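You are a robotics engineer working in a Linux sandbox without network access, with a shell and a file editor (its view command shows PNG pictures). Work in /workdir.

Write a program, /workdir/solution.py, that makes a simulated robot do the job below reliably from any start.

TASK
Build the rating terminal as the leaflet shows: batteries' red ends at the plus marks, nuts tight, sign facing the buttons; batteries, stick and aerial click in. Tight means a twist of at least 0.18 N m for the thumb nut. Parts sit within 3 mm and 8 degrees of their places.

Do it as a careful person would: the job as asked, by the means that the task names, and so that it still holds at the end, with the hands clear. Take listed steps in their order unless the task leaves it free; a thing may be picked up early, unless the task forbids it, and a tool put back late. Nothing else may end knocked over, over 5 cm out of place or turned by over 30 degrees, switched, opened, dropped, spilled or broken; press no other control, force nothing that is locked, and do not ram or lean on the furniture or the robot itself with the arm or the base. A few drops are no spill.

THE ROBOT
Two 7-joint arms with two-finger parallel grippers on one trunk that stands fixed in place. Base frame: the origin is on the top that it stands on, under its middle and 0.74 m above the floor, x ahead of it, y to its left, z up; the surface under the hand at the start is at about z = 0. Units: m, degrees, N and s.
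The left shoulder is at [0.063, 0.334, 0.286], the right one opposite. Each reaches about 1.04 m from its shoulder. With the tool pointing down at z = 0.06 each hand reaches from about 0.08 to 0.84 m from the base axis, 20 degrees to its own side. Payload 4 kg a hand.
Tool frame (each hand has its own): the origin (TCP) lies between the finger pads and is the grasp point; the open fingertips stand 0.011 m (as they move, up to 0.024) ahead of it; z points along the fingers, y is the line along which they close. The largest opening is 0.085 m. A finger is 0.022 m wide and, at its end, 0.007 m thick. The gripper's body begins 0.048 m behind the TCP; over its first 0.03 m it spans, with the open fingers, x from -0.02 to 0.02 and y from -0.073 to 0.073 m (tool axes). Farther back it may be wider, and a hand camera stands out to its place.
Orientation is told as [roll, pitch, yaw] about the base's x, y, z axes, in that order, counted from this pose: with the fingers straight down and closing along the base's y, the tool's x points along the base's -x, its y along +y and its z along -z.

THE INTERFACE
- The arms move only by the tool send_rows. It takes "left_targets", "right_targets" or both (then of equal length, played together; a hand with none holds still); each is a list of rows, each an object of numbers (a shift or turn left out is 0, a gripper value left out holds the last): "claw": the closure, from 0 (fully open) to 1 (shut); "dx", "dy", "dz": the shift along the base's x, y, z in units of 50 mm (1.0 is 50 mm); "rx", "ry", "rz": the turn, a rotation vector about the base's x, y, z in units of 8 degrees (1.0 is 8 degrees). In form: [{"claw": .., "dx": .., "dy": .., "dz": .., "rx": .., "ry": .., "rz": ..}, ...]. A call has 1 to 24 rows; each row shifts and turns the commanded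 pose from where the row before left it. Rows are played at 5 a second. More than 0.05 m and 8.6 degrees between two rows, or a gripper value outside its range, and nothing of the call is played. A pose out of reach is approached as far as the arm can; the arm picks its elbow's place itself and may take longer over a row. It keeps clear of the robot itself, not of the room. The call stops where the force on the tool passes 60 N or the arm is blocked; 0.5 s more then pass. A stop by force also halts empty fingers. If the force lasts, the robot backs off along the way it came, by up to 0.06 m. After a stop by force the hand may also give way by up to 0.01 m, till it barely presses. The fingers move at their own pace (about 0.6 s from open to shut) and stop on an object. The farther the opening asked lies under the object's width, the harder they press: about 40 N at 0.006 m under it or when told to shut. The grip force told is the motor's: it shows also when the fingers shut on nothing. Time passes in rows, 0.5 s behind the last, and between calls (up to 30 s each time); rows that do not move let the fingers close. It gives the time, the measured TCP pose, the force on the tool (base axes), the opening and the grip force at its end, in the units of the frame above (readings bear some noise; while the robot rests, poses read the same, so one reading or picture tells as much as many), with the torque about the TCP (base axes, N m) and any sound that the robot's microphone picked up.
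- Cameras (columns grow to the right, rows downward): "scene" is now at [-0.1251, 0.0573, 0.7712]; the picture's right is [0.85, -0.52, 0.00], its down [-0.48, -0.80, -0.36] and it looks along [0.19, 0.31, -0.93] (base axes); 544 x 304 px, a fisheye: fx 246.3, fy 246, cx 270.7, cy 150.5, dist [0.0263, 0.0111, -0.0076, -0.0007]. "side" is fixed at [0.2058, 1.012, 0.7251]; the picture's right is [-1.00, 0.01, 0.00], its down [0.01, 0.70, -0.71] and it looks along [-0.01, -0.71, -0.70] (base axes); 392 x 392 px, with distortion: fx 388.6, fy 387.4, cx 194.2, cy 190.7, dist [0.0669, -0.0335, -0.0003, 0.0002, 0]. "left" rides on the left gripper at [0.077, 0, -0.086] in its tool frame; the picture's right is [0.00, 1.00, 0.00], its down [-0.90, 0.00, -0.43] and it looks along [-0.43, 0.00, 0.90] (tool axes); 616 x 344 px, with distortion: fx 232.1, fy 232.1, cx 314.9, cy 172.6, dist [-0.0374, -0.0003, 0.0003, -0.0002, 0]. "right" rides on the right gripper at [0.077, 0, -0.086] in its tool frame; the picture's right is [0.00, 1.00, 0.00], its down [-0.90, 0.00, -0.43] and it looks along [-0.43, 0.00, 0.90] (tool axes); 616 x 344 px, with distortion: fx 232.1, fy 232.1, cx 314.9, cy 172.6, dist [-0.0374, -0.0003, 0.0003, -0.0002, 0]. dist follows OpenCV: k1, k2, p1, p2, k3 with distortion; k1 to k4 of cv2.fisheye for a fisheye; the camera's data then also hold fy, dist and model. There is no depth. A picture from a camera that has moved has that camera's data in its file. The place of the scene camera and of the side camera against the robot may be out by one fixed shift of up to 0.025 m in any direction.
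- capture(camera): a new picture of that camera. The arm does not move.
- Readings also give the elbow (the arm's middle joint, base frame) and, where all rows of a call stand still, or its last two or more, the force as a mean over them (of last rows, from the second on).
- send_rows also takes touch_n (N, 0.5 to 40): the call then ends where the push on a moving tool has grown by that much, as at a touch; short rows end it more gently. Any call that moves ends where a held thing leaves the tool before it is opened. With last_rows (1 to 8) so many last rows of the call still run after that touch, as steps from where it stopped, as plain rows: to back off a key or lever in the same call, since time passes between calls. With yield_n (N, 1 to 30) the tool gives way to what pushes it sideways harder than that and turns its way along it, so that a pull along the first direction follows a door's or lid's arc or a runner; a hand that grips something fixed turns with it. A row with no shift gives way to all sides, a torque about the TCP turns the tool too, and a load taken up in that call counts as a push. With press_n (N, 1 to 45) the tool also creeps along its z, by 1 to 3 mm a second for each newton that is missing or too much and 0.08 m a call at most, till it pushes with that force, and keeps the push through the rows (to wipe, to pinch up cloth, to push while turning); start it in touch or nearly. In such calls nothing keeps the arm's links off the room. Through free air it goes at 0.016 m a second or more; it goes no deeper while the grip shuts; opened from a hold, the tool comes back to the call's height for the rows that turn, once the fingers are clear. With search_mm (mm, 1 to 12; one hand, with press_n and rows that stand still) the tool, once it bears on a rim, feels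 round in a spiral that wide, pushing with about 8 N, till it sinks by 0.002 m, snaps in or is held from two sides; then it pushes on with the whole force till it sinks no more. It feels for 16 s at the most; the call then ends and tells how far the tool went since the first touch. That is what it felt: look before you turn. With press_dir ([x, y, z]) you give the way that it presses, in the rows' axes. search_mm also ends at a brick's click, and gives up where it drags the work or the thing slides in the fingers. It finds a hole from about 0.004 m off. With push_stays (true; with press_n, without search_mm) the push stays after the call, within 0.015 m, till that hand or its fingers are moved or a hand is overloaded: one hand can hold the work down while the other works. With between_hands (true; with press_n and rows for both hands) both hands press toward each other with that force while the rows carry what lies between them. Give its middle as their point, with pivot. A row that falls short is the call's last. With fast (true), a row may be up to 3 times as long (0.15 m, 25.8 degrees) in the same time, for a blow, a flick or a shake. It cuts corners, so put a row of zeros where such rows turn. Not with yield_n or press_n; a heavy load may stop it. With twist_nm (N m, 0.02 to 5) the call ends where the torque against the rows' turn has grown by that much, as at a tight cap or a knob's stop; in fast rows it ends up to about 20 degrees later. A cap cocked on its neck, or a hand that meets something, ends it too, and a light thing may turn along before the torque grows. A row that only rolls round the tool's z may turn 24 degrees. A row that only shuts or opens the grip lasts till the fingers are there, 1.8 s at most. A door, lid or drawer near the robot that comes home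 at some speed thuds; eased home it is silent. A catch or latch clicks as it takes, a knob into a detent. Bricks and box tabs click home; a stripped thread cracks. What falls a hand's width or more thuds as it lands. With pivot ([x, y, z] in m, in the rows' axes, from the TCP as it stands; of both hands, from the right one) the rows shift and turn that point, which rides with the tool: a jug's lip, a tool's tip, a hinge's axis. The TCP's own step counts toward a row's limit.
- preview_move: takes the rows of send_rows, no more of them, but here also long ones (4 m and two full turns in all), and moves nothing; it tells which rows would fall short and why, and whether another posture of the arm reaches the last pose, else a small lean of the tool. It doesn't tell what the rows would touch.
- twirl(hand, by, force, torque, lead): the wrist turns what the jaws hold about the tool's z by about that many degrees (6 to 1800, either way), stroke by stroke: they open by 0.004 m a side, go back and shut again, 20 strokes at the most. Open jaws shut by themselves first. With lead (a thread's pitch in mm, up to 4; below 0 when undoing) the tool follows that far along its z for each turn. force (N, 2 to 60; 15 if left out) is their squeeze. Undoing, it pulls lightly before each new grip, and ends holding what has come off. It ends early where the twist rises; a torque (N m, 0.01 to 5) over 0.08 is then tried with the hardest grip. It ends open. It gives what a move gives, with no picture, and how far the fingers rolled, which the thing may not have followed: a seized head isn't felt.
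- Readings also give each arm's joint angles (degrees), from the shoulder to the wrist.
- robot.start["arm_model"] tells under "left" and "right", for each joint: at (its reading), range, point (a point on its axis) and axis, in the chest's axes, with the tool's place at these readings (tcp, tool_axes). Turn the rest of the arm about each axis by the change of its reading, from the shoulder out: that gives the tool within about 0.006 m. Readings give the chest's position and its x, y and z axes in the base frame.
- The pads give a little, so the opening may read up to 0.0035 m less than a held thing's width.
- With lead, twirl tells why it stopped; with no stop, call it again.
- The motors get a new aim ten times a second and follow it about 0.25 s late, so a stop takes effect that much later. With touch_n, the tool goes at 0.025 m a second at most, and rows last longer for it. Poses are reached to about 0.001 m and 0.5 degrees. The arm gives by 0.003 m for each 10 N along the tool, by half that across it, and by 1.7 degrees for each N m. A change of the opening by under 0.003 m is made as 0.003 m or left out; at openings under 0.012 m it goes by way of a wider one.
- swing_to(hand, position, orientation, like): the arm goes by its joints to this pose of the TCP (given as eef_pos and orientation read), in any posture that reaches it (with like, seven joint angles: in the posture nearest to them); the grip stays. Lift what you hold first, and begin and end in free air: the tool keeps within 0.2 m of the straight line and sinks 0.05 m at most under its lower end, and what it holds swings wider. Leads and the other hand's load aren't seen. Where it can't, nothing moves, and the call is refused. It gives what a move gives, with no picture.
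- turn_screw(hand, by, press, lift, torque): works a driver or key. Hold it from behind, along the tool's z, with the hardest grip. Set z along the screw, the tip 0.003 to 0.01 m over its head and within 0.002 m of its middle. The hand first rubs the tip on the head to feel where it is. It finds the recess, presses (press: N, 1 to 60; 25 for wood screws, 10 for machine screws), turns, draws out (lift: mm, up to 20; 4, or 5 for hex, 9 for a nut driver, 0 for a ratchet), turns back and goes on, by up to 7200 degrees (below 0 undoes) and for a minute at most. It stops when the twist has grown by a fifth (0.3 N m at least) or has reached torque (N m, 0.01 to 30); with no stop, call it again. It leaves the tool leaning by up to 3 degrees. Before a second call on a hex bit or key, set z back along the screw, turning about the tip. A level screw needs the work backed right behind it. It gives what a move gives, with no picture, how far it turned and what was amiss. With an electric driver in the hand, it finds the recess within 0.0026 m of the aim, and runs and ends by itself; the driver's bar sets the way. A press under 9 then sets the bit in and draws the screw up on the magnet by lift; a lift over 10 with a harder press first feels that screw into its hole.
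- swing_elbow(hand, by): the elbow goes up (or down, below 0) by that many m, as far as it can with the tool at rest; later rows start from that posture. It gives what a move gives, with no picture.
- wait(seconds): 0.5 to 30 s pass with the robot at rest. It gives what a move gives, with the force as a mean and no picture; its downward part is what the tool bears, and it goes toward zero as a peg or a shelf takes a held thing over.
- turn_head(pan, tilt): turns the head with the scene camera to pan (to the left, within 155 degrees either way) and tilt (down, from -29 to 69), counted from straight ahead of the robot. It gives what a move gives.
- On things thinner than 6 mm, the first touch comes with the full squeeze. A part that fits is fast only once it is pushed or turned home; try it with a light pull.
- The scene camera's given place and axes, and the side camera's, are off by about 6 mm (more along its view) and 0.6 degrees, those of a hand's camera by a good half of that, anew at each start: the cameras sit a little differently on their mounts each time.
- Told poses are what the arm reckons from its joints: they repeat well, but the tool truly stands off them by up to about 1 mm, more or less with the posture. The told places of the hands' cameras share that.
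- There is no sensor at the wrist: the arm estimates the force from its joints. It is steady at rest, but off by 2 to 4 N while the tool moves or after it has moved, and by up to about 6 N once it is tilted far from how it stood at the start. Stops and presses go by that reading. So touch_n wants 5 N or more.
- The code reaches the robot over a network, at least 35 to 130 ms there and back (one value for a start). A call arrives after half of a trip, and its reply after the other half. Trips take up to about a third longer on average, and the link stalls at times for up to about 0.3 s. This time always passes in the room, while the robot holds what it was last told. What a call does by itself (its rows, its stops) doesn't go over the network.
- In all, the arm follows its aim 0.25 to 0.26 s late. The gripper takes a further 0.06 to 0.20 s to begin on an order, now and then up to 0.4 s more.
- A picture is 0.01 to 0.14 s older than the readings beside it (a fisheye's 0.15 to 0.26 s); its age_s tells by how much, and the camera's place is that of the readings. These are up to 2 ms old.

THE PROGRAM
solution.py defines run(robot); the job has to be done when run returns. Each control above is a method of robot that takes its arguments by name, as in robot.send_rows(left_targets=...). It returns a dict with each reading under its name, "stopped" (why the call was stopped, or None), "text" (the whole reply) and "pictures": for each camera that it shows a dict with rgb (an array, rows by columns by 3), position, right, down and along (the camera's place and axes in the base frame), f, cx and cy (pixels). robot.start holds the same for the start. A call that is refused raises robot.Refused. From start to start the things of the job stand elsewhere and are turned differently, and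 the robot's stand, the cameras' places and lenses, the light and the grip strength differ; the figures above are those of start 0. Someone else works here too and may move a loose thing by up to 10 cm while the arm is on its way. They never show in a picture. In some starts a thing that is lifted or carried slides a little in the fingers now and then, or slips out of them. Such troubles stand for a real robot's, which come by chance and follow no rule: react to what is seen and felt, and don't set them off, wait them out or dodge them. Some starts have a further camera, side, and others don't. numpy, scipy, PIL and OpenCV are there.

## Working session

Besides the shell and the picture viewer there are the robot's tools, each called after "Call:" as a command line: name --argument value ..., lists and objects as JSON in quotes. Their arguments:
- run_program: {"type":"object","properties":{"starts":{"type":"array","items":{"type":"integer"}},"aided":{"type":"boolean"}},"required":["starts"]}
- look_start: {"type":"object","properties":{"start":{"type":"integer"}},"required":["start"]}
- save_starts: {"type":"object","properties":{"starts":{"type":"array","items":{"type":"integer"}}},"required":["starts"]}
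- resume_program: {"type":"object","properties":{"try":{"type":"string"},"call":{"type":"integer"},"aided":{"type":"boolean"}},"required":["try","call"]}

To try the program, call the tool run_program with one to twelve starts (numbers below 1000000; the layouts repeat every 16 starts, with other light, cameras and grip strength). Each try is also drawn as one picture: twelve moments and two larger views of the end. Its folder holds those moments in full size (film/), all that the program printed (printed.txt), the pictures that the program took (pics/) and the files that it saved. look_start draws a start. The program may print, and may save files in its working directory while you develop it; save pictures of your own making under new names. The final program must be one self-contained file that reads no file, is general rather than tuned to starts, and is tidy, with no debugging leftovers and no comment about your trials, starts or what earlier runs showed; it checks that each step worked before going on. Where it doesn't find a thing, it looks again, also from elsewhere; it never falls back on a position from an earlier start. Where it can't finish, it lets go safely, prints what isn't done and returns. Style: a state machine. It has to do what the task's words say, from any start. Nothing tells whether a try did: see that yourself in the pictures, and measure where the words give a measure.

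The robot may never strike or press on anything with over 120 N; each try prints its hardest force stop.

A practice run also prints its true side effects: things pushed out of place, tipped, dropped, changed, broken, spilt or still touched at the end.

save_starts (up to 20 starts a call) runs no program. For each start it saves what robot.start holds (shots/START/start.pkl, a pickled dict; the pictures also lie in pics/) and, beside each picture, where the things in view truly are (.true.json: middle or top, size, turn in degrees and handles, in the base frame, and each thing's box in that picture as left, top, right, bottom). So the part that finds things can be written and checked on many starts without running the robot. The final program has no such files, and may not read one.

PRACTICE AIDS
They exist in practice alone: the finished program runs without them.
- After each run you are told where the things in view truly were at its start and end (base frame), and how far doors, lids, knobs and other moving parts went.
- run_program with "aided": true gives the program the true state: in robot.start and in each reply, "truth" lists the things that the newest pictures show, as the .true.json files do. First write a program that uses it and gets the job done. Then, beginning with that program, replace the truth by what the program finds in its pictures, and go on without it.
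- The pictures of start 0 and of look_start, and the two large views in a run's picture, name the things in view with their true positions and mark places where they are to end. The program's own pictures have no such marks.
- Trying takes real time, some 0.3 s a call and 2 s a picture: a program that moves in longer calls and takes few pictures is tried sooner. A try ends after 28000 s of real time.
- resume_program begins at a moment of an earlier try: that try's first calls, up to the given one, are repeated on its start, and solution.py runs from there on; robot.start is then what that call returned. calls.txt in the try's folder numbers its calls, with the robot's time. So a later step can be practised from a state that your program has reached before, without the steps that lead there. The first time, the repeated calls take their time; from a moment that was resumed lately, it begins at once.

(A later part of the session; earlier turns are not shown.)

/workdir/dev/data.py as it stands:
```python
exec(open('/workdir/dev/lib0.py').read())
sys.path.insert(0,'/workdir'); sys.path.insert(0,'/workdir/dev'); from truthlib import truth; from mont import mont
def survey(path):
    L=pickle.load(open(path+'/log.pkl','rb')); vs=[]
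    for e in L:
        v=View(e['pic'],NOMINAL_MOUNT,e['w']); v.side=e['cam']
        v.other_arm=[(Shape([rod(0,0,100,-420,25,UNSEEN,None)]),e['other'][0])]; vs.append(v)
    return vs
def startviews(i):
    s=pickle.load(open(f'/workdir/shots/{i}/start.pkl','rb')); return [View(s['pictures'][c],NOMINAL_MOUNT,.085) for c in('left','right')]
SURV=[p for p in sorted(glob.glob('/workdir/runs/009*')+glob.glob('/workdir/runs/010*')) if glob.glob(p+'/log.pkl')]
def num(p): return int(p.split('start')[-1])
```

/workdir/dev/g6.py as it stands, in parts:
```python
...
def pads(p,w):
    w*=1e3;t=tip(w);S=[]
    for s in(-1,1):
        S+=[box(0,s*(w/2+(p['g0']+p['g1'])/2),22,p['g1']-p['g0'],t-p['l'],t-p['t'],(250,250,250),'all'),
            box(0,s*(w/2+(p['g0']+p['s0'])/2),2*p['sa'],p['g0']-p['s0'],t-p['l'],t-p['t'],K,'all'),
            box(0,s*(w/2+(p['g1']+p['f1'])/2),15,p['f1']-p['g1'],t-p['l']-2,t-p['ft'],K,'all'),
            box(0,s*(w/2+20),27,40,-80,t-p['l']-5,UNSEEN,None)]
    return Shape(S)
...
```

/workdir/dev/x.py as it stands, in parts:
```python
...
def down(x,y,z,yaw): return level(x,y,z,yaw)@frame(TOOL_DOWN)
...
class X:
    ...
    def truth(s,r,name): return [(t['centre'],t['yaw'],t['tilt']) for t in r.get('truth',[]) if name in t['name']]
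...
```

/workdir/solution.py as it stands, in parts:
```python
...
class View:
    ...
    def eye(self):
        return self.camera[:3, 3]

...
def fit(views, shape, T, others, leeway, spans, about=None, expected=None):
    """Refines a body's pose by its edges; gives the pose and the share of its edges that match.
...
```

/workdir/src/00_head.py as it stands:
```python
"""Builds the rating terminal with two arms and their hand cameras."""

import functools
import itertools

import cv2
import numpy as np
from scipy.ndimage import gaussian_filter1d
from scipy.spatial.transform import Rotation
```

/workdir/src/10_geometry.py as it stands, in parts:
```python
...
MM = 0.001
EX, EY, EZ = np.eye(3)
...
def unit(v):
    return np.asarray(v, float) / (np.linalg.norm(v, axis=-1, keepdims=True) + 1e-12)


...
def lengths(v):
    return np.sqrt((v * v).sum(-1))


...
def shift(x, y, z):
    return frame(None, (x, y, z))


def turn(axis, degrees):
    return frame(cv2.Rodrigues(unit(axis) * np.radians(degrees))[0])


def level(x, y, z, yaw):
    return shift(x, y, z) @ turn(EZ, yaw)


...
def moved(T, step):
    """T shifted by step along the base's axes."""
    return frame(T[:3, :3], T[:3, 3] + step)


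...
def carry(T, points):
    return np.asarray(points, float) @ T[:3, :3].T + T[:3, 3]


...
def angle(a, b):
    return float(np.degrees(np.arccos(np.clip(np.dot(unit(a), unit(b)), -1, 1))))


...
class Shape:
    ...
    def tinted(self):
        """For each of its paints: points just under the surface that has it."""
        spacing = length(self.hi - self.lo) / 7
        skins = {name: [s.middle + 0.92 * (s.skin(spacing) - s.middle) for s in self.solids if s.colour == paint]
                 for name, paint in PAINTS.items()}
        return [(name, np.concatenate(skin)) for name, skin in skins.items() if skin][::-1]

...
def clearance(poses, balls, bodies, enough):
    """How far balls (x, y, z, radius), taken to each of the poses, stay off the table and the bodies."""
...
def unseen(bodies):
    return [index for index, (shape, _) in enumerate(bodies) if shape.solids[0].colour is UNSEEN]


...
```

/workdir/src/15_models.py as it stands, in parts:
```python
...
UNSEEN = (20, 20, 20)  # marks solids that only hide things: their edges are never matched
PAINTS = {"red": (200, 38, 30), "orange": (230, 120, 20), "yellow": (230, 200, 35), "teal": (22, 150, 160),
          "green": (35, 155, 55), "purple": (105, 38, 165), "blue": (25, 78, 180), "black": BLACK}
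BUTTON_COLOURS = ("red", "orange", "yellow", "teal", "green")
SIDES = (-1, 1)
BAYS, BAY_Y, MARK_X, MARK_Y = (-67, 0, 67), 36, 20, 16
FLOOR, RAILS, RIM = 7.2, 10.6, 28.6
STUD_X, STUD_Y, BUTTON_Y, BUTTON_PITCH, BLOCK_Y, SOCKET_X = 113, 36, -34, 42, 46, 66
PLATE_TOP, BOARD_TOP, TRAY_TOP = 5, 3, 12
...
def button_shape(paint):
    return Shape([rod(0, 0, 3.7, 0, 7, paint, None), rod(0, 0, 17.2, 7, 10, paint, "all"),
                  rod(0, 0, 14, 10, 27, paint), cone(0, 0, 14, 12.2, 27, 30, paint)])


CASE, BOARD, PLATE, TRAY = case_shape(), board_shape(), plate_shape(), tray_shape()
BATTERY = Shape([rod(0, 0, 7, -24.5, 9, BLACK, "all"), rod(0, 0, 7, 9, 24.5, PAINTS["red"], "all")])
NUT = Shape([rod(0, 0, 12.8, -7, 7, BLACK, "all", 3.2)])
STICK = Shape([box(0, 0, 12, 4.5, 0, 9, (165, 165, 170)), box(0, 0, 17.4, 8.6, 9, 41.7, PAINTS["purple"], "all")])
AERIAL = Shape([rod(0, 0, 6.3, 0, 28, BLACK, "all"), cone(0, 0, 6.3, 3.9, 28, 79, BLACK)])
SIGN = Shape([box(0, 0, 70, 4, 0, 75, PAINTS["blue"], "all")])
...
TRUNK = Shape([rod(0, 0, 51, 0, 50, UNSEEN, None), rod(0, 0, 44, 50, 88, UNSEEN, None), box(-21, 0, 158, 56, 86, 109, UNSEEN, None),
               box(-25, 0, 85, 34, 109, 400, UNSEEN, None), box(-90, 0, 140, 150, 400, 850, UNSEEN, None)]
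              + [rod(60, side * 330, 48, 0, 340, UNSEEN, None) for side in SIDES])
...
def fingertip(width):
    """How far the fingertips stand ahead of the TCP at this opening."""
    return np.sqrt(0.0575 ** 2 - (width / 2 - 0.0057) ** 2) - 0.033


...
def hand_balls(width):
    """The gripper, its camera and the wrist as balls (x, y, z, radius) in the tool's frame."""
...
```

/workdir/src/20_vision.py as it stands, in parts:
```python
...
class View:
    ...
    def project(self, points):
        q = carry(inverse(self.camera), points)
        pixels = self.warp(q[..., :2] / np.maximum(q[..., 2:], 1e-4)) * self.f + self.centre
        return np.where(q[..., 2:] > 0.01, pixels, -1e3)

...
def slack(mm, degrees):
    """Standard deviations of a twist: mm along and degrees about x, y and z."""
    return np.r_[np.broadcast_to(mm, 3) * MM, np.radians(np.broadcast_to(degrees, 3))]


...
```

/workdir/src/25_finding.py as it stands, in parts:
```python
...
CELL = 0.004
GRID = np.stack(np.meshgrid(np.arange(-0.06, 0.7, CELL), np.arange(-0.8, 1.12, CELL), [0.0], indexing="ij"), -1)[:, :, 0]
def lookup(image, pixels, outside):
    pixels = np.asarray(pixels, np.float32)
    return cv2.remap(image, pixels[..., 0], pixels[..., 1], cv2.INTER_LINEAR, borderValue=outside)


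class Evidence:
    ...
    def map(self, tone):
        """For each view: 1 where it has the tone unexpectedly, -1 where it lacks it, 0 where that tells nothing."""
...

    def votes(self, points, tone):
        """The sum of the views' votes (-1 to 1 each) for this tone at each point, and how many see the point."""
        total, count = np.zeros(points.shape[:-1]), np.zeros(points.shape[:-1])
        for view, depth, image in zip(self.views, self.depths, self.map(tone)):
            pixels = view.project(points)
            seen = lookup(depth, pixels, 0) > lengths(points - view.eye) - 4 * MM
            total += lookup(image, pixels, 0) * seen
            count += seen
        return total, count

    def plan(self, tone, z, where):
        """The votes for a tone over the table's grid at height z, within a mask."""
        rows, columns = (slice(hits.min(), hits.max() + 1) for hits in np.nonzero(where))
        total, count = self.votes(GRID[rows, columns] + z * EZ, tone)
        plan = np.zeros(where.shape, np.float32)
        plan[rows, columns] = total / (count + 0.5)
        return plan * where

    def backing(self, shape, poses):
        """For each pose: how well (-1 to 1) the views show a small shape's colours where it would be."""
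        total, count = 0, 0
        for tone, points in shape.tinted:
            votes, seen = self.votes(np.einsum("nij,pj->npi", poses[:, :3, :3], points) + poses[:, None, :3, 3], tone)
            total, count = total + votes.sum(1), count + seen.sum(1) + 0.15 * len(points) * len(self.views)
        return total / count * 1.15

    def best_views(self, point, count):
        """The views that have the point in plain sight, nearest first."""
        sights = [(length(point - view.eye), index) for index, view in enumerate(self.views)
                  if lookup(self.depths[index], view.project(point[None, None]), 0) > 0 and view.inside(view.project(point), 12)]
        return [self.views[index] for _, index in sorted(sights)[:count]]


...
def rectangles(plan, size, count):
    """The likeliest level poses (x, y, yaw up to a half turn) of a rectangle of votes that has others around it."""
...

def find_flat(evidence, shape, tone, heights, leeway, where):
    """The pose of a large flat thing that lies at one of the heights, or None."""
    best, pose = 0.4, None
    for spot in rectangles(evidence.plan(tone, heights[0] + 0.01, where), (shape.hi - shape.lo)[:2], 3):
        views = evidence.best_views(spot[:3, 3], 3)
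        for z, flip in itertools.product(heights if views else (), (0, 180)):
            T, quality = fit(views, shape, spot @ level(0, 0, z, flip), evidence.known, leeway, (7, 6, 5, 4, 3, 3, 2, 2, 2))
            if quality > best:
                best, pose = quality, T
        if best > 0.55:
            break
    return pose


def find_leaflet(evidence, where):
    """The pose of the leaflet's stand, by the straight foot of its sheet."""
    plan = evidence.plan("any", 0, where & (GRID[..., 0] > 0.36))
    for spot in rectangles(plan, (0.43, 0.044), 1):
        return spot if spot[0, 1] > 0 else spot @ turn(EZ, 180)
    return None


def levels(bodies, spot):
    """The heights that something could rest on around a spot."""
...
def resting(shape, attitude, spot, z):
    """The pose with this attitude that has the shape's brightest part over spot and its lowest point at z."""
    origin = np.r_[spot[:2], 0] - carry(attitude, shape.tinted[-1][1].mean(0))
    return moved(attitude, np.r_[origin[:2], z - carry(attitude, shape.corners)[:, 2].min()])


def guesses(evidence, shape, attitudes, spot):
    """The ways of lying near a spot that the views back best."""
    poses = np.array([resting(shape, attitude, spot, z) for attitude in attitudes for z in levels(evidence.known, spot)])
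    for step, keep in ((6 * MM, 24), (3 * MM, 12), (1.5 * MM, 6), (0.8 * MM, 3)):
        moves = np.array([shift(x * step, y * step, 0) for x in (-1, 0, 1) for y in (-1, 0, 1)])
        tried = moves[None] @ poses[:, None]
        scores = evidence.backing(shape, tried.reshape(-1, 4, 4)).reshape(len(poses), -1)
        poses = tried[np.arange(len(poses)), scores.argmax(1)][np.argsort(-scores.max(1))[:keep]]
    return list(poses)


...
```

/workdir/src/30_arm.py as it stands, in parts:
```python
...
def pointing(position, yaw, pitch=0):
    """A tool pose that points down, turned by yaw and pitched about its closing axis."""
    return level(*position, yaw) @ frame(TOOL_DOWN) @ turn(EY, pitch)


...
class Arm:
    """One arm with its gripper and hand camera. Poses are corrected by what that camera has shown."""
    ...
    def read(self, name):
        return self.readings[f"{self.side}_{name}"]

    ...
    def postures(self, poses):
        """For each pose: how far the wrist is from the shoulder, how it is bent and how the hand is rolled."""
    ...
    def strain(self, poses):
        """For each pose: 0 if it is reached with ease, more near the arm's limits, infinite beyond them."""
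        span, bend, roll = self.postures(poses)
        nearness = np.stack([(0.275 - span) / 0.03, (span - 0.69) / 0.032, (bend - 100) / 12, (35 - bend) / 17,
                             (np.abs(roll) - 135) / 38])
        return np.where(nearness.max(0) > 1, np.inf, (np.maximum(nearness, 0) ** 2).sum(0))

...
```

View /workdir/v/a.png

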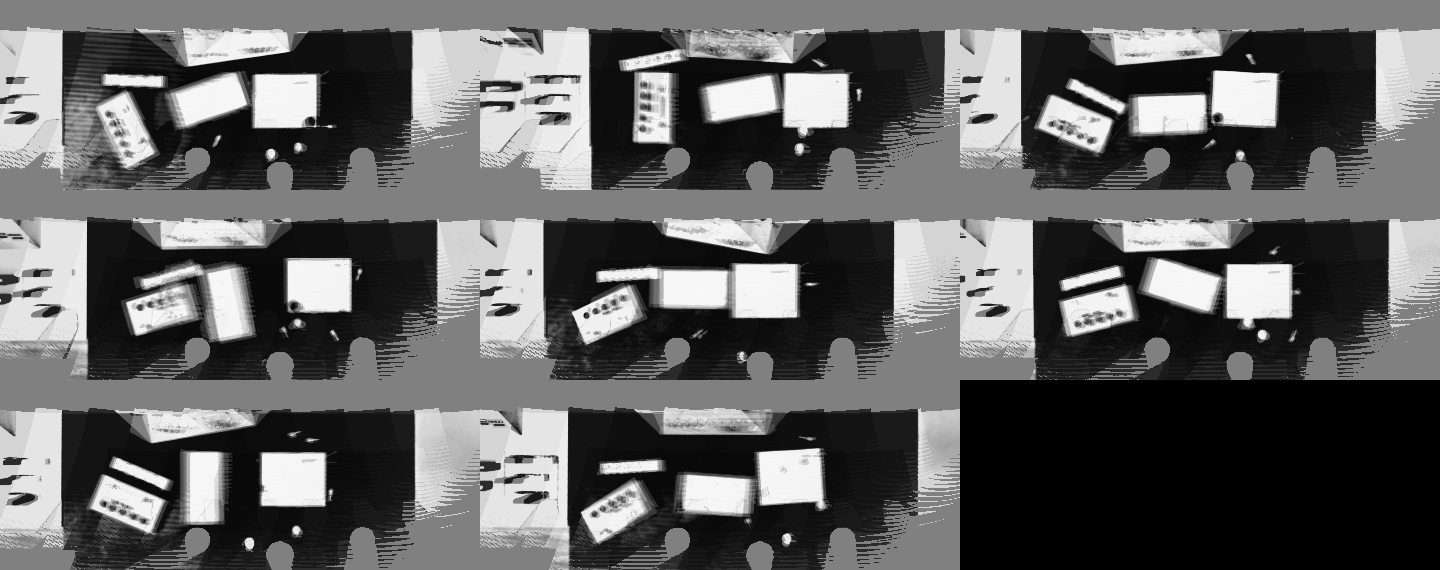

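```bash
cd /workdir; python - <<'E'
p='src/25_finding.py'; s=open(p).read()
a=s.index('def find_flat('); b=s.index('def find_leaflet(')
s=s[:a]+s[b:s.index('def guesses(')].rstrip()+'\n'
s=s.replace("> lengths(points - view.eye) - 4 * MM","> 0.985 * lengths(points - view.eye) - 2 * MM")
s=s.replace('''    plan = evidence.plan("any", 0, where & (GRID[..., 0] > 0.36))
''','''    plan = evidence.plan("any", 0, where & (GRID[..., 0] > 0.36))
    plan = np.clip(2.5 * plan + 1.1, -1, 1) * (np.abs(plan) > 0.01)
''')
old=s[s.index('    def votes('):s.index('    def plan(')]
s=s.replace(old,'''    def ballots(self, points, tone):
        """For each view: the points' pixels, whether it sees them, and its vote (-1 to 1) for the tone there."""
        for view, depth, image in zip(self.views, self.depths, self.map(tone)):
            pixels = view.project(points)
            seen = lookup(depth, pixels, 0) > 0.985 * lengths(points - view.eye) - 2 * MM
            yield pixels, seen, lookup(image, pixels, 0) * seen

    def votes(self, points, tone):
        """The sum of the views' votes for this tone at each point, and how many see the point."""
        _, seen, votes = zip(*self.ballots(points, tone))
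        return np.sum(votes, 0), np.sum(seen, 0)

''')
old=s[s.index('    def backing('):s.index('    def best_views(')]
s=s.replace(old,'''    def backing(self, shape, poses):
        """For each pose of a small shape: how well (-1 to 1) the views show its paints, and over how many pixels."""
        total, whole = 0, 0
        for tone, points in shape.tinted:
            world = np.einsum("nij,pj->npi", poses[:, :3, :3], points) + poses[:, None, :3, 3]
            for pixels, seen, votes in self.ballots(world, tone):
                spread = pixels - pixels.mean(1, keepdims=True)
                area = np.sqrt(np.abs(np.linalg.det(np.einsum("npi,npj->nij", spread, spread) / len(points))))
                weight = 9 * np.minimum(area, 3000) * (pixels.min((1, 2)) > -500)
                total, whole = total + weight * votes.mean(1), whole + weight * seen.mean(1)
        return total / (whole + 20), total

''')
s+='''

class Flat:
    """How a large flat thing is found: by its tone, at one of the heights, within a leeway."""

    def __init__(self, shape, tone, heights, leeway):
        self.shape, self.tone, self.heights, self.leeway = shape, tone, heights, leeway

    def refine(self, evidence, pose):
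        views = evidence.best_views(carry(pose, self.shape.middle), 3) or evidence.views[-2:]
        return fit(views, self.shape, pose, evidence.known, self.leeway, (8, 6, 5, 4, 3, 3, 2, 2, 1.5))

    def near(self, evidence, pose):
        """Its pose if it is about where it was, else None."""
        pose, quality = self.refine(evidence, pose)
        return pose if quality > 0.55 else None

    def find(self, evidence, where):
        """Its pose if it lies within the mask, else None."""
        best, pose = 0.4, None
        for spot in rectangles(evidence.plan(self.tone, self.heights[0] + 0.01, where), (self.shape.hi - self.shape.lo)[:2], 3):
            for z, flip in itertools.product(self.heights, (0, 180)):
                T, quality = self.refine(evidence, spot @ level(0, 0, z, flip))
                if quality > best:
                    best, pose = quality, T
            if best > 0.55:
                break
        return pose


class Small:
    """How a small painted thing is found. rests are the ways it can lie: (axis, degrees, how usual that is)."""

    def __init__(self, shape, rests):
        self.shape = shape
        upright_is_round = shape.round.all()
        ways = [(turn(EZ, yaw) @ turn(axis, degrees), usual) for axis, degrees, usual in rests
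                for yaw in ([0] if upright_is_round and degrees % 180 == 0 else range(0, 360, 15))]
        self.attitudes, self.usual = (np.array(column) for column in zip(*ways))

    def guesses(self, evidence, spot):
        """The ways of lying near a spot that the views back best, and how usual they are."""
        heights = levels(evidence.known, spot)
        poses = np.array([resting(self.shape, attitude, spot, z) for z in heights for attitude in self.attitudes])
        usual = np.tile(self.usual, len(heights))
        for step, keep in ((6 * MM, 40), (3 * MM, 24), (1.5 * MM, 12), (0.8 * MM, 4)):
            moves = np.array([shift(x * step, y * step, 0) for x in (-1, 0, 1) for y in (-1, 0, 1)])
            tried = moves[None] @ poses[:, None]
            scores = evidence.backing(self.shape, tried.reshape(-1, 4, 4))[1].reshape(len(poses), -1)
            order = np.argsort(-scores.max(1) - np.abs(scores.max(1)) * (usual - 1))[:keep]
            poses, usual = tried[order, scores.argmax(1)[order]], usual[order]
        return list(zip(poses, usual))

    def confirm(self, evidence, guesses):
        """The best of the guesses after refining them by their edges, and its merit (0 to 1)."""
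        found = []
        for T, usual in guesses:
            views = evidence.best_views(carry(T, self.shape.middle), 3)
            if views and evidence.backing(self.shape, T[None])[0][0] > -0.2:
                T, quality = fit(views, self.shape, T, evidence.known, slack((4, 4, 1), (2, 2, 8)), (4, 3, 3, 2, 2, 1.5))
                share, pixels = np.ravel(evidence.backing(self.shape, T[None]))
                found.append((usual * pixels * (0.5 + quality), (quality + share) / 2, T))
        _, merit, pose = max(found, key=lambda entry: entry[0], default=(0, 0, None))
        return pose, merit

    def near(self, evidence, pose):
        """Its pose if it is about where it was, else None."""
        spot = carry(pose, self.shape.tinted[-1][1].mean(0))
        pose, merit = self.confirm(evidence, self.guesses(evidence, spot))
        return pose if merit > 0.45 else None

    def find(self, evidence, where):
        """Its pose if it lies within the mask, else None."""
        tone, points = self.shape.tinted[-1]
        size = max(2, int(np.ptp(points, axis=0).mean() * 0.7 / CELL))
        heights = (0.007, 0.02, 0.033, 0.046)
        plans = np.array([cv2.blur(evidence.plan(tone, z, where) - ~where, (size, size)) for z in heights])
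        pose, best = None, 0.35
        for _ in range(6):
            k, i, j = np.unravel_index(plans.argmax(), plans.shape)
            if plans[k, i, j] < -0.3 or best > 0.6:
                break
            plans[:, max(i - 4, 0):i + 5, max(j - 4, 0):j + 5] = -1
            T, merit = self.confirm(evidence, self.guesses(evidence, GRID[i, j] + heights[k] * EZ))
            if merit > best:
                pose, best = T, merit
        return pose
'''
open(p,'w').write(s)
p='src/10_geometry.py'; s=open(p).read()
s=s.replace("colour is UNSEEN","colour == UNSEEN")
open(p,'w').write(s)
E
cat > src/35_parts.py <<'E'


# --------------------------------------------------------------------------- the parts and how to hold them

HOVER = 0.055
ROUND = [turn(EZ, degrees) for degrees in range(0, 360, 15)]
PITCHES = (0, -15, 15, -30, 30, -45, 45)

Hold = collections.namedtuple("Hold", "tool width cost")
Kind = collections.namedtuple("Kind", "finder holds spins depth push clicks")
Grasp = collections.namedtuple("Grasp", "tool spin opening cost")
Move = collections.namedtuple("Move", "arm hold pick place goal cost")


def holds(point, width, depths, azimuths=(0,), side=0, pitches=PITCHES, cost=0.0):
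    """Tool poses in a part's frame that grip it at point, coming from above or turned by `side` about the closing axis.

    The fingers' foremost corner passes the point by one of the depths; all sizes are in mm.
    """
    found = []
    for azimuth, pitch, (rank, depth) in itertools.product(azimuths, pitches, enumerate(depths)):
        lean = np.sign(pitch)
        corner = pointing(np.multiply(point, MM), azimuth, side) @ shift(-lean * max(3, 11 - 0.3 * abs(pitch)) * MM, 0, depth * MM)
        tool = corner @ turn(EY, pitch) @ shift(lean * 11 * MM, 0, -fingertip(width * MM))
        found.append(Hold(tool, width * MM, cost + 0.8 * rank + (pitch / 45) ** 2))
    return found


def button_kind(paint):
    finder = Small(button_shape(paint), [(EX, 0, 1), (EX, 14, 0.88), (EX, 27, 0.92), (EX, 97, 0.88), (EX, 180, 0.88)])
    grips = holds((0, 0, 19), 28, (7, 3)) + holds((0, 0, 8.5), 34.4, (6,), side=180, cost=1)
    return Kind(finder, grips, ROUND, 7 * MM, 0, False)


LYING = [(EX, 90, 0.88), (EX, -90, 0.88)]
TRAY_FINDER = Flat(TRAY, "grey", [0], slack((6, 6, 0.3), (0.1, 0.1, 3)))
CASE_FINDER = Flat(CASE, "grey", [0], slack((6, 6, 0.3), (0.1, 0.1, 3)))
BOARD_KIND = Kind(Flat(BOARD, "green", [0.014, 0], slack((6, 6, 2), (2, 1, 3))),
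                  holds((0, 0, 8), 17.8, (3.5,), range(0, 360, 30)), ROUND[::12], 8.4 * MM, 0, False)
PLATE_KIND = Kind(Flat(PLATE, "white", [0.014, 0], slack((6, 6, 2), (3, 3, 3))),
                  holds((0, BLOCK_Y, 13), 18, (6.5,), (0, 180)), ROUND[:1], 17 * MM, 0, False)
BATTERY_KIND = Kind(Small(BATTERY, [(EX, 90, 1), (EX, 73, 0.9), (EX, 107, 0.9), (EX, 0, 0.88), (EX, 180, 0.88)]),
                    holds((0, 0, 0), 14, (5.5, 3.5), side=90) + holds((0, 0, 0), 14, (5.5, 3.5), side=-90),
                    ROUND, 7 * MM, 25, True)
NUT_KIND = Kind(Small(NUT, [(EX, 0, 1), (EX, 20, 0.88), (EX, 90, 0.9)]), holds((0, 0, 0), 25.6, (5, 2)),
                ROUND + [spin @ turn(EX, 180) for spin in ROUND], 9.4 * MM, 0, False)
STICK_KIND = Kind(Small(STICK, [(EX, 0, 1)] + LYING + [(EY, 90, 0.85), (EY, -90, 0.85)]),
                  holds((0, 0, 32), 8.6, (12, 7), (0, 180)) + holds((0, 0, 32), 17.4, (12, 3), (90, 270), cost=0.5),
                  ROUND[:1], 9 * MM, 25, True)
AERIAL_KIND = Kind(Small(AERIAL, [(EX, 0, 1), (EX, 90, 0.9)]), holds((0, 0, 21), 12.6, (9, 4.5)), ROUND, 10 * MM, 25, True)
SIGN_KIND = Kind(Small(SIGN, [(EX, 0, 1)] + LYING), holds((0, 0, 63), 4, (12,), (0, 180)), ROUND[:1], 15 * MM, 0, False)


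class Thing:
    """Something on the table. A part also has its seat in the case's frame, and a guide to find the seat by."""

    def __init__(self, name, finder, kind=None, guide=None, seat=None, home=None):
        self.name, self.finder, self.shape = name, finder, finder.shape
        self.kind, self.guide, self.seat, self.home = kind, guide, seat, home
        self.pose, self.fitted, self.tries = None, False, 0


def part(name, kind, guide, x, y, z, attitude=np.eye(4), home=None):
    return Thing(name, kind.finder, kind, guide, shift(x * MM, y * MM, z * MM) @ attitude, home)


def parts_list(case):
    """The parts in the leaflet's order."""
    board = part("switch board", BOARD_KIND, case, 0, BUTTON_Y, RAILS)
    plate = part("face plate", PLATE_KIND, case, 0, 0, RIM)
    top = RIM + PLATE_TOP
    return ([part("battery", BATTERY_KIND, case, x, BAY_Y, 19, turn(EY, 90)) for x in BAYS] + [board]
            + [part(f"{colour} button", button_kind(PAINTS[colour]), board, (k - 2) * BUTTON_PITCH, BUTTON_Y, RAILS + 5)
               for k, colour in enumerate(BUTTON_COLOURS)] + [plate]
            + [part("thumb nut", NUT_KIND, plate, side * STUD_X, STUD_Y, top + 7) for side in SIDES]
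            + [part("memory stick", STICK_KIND, plate, -SOCKET_X, BLOCK_Y, top + 4, home=shift(-0.09, 0.075, 0.004)),
               part("aerial", AERIAL_KIND, plate, SOCKET_X, BLOCK_Y, top + 6, home=shift(0.09, 0.075, 0.012)),
               part("sign", SIGN_KIND, plate, 0, BLOCK_Y, top, home=shift(0, 0.087, 0.012))])


def backed(tool, height):
    """The tool's pose drawn up by height, along the faces of its pads."""
    return moved(tool, height * unit(EZ - tool[2, 1] * tool[:3, 1]))


class Grasps:
    """The best grasp of a part at one pose, for each arm and hold."""

    def __init__(self, kind, pose, arms, bodies, tilt_weight=1.0, whim=0.0):
        self.kind, self.pose, self.bodies = kind, pose, bodies
        self.tools = pose @ np.array(kind.spins)[None] @ np.array([hold.tool for hold in kind.holds])[:, None]
        tools = self.tools.reshape(-1, 4, 4)
        lifted = tools + (shift(0, 0, HOVER) - np.eye(4))
        tilt, lean = np.degrees(np.arccos(np.clip(-tools[:, 2, 2], -1, 1))), np.degrees(np.arcsin(np.abs(tools[:, 2, 1]).clip(0, 1)))
        awkward = np.where((tilt < 56) & (lean < 16), tilt_weight * (tilt / 30) ** 2 + (lean / 8) ** 2, np.inf)
        self.least, self.settled = {}, {}
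        for arm in arms:
            turned = (arm.postures(tools)[2] / 180) ** 2
            costs = awkward + 2 * arm.strain(tools) + arm.strain(lifted) + 0.5 * turned + whim * np.random.random(len(tools))
            self.least[arm] = costs.reshape(self.tools.shape[:2])

    def crowding(self, tool, width, opening):
        """What it costs that the hand comes near other things on its way down."""
        wide, shut = hand_balls(round(opening, 4)), hand_balls(round(width + 0.6 * MM, 4))
        if clearance([backed(tool, h) for h in (0, 0.01, 0.025)], wide, [(self.kind.finder.shape, self.pose)], MM) < 0:
            return np.inf
        nearest = min(clearance([tool], balls, self.bodies, MM) for balls in (wide, shut))
        if nearest < -3 * MM:
            return np.inf
        room = clearance([backed(tool, h) for h in (0.004, 0.014, 0.03, HOVER)], wide, self.bodies, 5 * MM)
        return np.inf if room < -3 * MM else (4 + 3 * (0.5 - nearest / MM)) * (nearest < 0.5 * MM) + ((5 - room / MM) / 2.5) ** 2

    def best(self, arm, index):
        if (arm, index) not in self.settled:
            width, costs = self.kind.holds[index].width, self.least[arm][index]
            best = Grasp(None, None, None, np.inf)
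            for k, (margin, extra) in itertools.product(np.argsort(costs), ((12 * MM, 0), (6 * MM, 0.7))):
                if costs[k] + extra < best.cost:
                    cost = costs[k] + extra + self.crowding(self.tools[index, k], width, width + margin)
                    if cost < best.cost:
                        best = Grasp(self.tools[index, k], self.kind.spins[k], width + margin, cost)
            self.settled[arm, index] = best
        return self.settled[arm, index]


def best_move(source, target, limit=np.inf):
    """The cheapest way to take a part from one pose to another in one grip, or None."""
    options = [(source.least[arm][index].min() + target.least[arm][index].min() + hold.cost, arm, index, hold)
               for arm in source.least for index, hold in enumerate(source.kind.holds)]
    move = None
    for bound, arm, index, hold in sorted(options, key=lambda option: option[0]):
        if bound >= limit:
            break
        pick, place = source.best(arm, index), target.best(arm, index)
        cost = hold.cost + pick.cost + place.cost
        if cost < limit:
            move, limit = Move(arm, hold, pick, place, target.pose, cost), cost
    return move
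E
sed -i 's/^import functools/import collections\nimport functools/' src/00_head.py
cat > dev/p1.py <<'E'
exec(open('/workdir/dev/data.py').read())
import time
NAMES=dict(zip(BUTTON_COLOURS,('one','two','three','four','five')))
def scene(i):
    tr=truth(i); case=Thing('case',CASE_FINDER); parts=parts_list(case); used=[]
    def get(n):
        t=[t for t in tr if n in t['name'] and t not in used][0]; used.append(t); return t
    t=get('case'); case.pose=level(*(np.array(t['centre'])-carry(turn(EZ,t['yaw']),(0,0,0)))[:2],0,t['yaw'])
    for p in parts:
        n=NAMES[p.name.split()[0]] if 'button' in p.name else p.name; t=get(n); A=turn(EZ,t['yaw'])
        if n=='battery': A=A@turn(EY,90)
        if n=='thumb nut' and t['tilt']>60: A=A@turn(EX,90)
        p.pose=moved(A,np.array(t['centre'])-carry(A,p.shape.middle))
    tray=moved(parts[-1].pose,(0,0,0))@shift(0,-.087,0); tray[2,3]=0
    return case,parts,tray
class R(dict):
    def __missing__(s,k): return [0,0,0]
if __name__=='__main__':
  arms=[Arm(None,R(),s) for s in('left','right')]
  for i in map(int,sys.argv[1:] or range(16)):
    case,parts,tray=scene(i); out=[]; t0=time.time()
    for p in parts:
        bodies=[(TRUNK,np.eye(4)),(TRAY,tray),(CASE,case.pose)]+[(q.shape,q.pose) for q in parts if q is not p]
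        goal=case.pose@p.seat; m=best_move(Grasps(p.kind,p.pose,arms,bodies),Grasps(p.kind,goal,arms,bodies,2.5))
        out.append(p.name.split()[0][:3]+('=NONE' if m is None else f"{m.arm.side[0].upper()}{m.cost:.0f}"+(f"/{angle(m.pick.tool[:3,2],-EZ):.0f},{angle(m.place.tool[:3,2],-EZ):.0f}" if angle(m.pick.tool[:3,2],-EZ)>5 else '')))
        p.pose=goal
    print(i,' '.join(out),round(time.time()-t0,1))
E
python dev/p1.py
```

```text
0 batR1/15,15 batR6/15,0 batL1/15,15 swiL1/15,15 redR1/15,15 oraR0 yelR1/15,15 teaR1 greR1/15,15 facL3/15,15 thuL1/15,15 thuL1 memL1/15,15 aerR0 sigL0 0.3
1 batR1 batR2 batR1 swiL3/15,15 redR1/15,15 oraR0 yelR3/15,15 teaR0 greR1 facL6/30,30 thuL1/15,15 thuR1/15,15 memL1/15,15 aerR0 sigR0 0.2
2 batR1/15,15 batL2/15,15 batR1/15,15 swiL1/15,15 redR1/15,15 oraR1/15,15 yelL1/15,15 teaL1/15,15 greL1/15,15 facL4/30,30 thuR1/15,15 thuL1/15,15 memR0 aerR1 sigR0 0.2
3 batL1/15,15 batR1/15,15 batR1 swiL3/15,15 redL1/15,15 oraR4/30,30 yelR2/15,15 teaR1/15,15 greR0 facL1/15,15 thuL1/15,15 thuR0 memL1/15,15 aerR1 sigL1 0.1
4 batR2 batR2/15,15 batR2/15,15 swiL1/15,15 redR1/15,15 oraR0 yelL1/15,15 teaR0 greR1/15,15 facL1/15,15 thuL1/15,15 thuL1 memL1 aerR0 sigR0 0.2
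5 batL2/15,15 batR0 batR0 swiL1/15,15 redL1 oraR0 yelL1/15,15 teaL1/15,15 greL1/15,15 facL2/15,15 thuR0 thuL1/15,15 memR0 aerR1 sigR0 0.2
6 batL0 batR1/15,15 batR1 swiL1 redL0 oraL1/15,15 yelL0 teaL1/15,15 greL1/15,15 facL1/15,15 thuL0 thuR1/15,15 memL1 aerR1/15,15 sigR0 0.2
7 batR3/15,15 batR0 batR1/15,15 swiL1/15,15 redR1/15,15 oraR0 yelL1/15,15 teaR0 greL1/15,15 fac=NONE thuR0 thuL1/15,15 memR1 aerL1/15,15 sigL1/15,15 0.2
8 batR1 batR3/15,15 batR0 swiL1/15,15 redL2/15,15 oraR1/15,15 yelR1/15,15 teaR1/15,15 greL1/15,15 facL1/15,15 thuR1 thuL1/15,15 memR0 aerL0 sigR0 0.3
9 batL1/15,15 batL3/15,15 batR0 swiL1/15,15 redL1/15,15 oraR1 yelR1/15,15 teaL1/15,15 greL1/15,15 facL3/15,15 thuR1 thuL1/15,15 memR0 aerL1/15,15 sigR0 0.2
10 batL2/15,15 batL4/30,30 batL8/30,33 swiL1/15,15 redL1/15,15 oraR0 yelL1/15,15 teaR1 greR1/15,15 facL4/30,30 thuR0 thuR1/15,15 memR1 aerR1 sigR0 0.2
11 batR1 batR0 batL2/15,15 swiL2/15,15 redR1/15,15 oraR0 yelR1/15,15 teaR0 greR1/15,15 facL2/15,15 thuL1/15,15 thuR1/15,15 memL1/15,15 aerR0 sigR0 0.2
12 batL1/15,15 batL19/45,45 batR3 swiL1/15,15 redL1/15,15 oraR1/15,15 yelL1/15,15 teaR1/15,15 greR1/15,15 facL1/15,15 thuL1/15,15 thuR1/15,15 memR0 aerR0 sigR0 0.7
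13 batR1/15,15 batL5/30,30 batR0 swiL1/15,15 redR1/15,15 oraR0 yelR1/15,15 teaR1 greR0 facL3/15,15 thu=NONE thuR1 memL1/15,15 aerR0 sigR0 0.2
14 batR0 batR1 batL2 swiL1/15,15 redL2/15,15 oraR0 yelL1/15,15 teaR1/15,15 greL1/15,15 facL10/45,45 thuR1 thuL0 memR0 aerL0 sigR0 0.1
15 batR1 batR0 batR0 swiL2/15,15 redR1/15,15 oraR0 yelR1/15,15 teaR0 greR1/15,15 facL1/15,15 thuL1/15,15 thuR1 memL1/15,15 aerR0 sigR0 0.1
```

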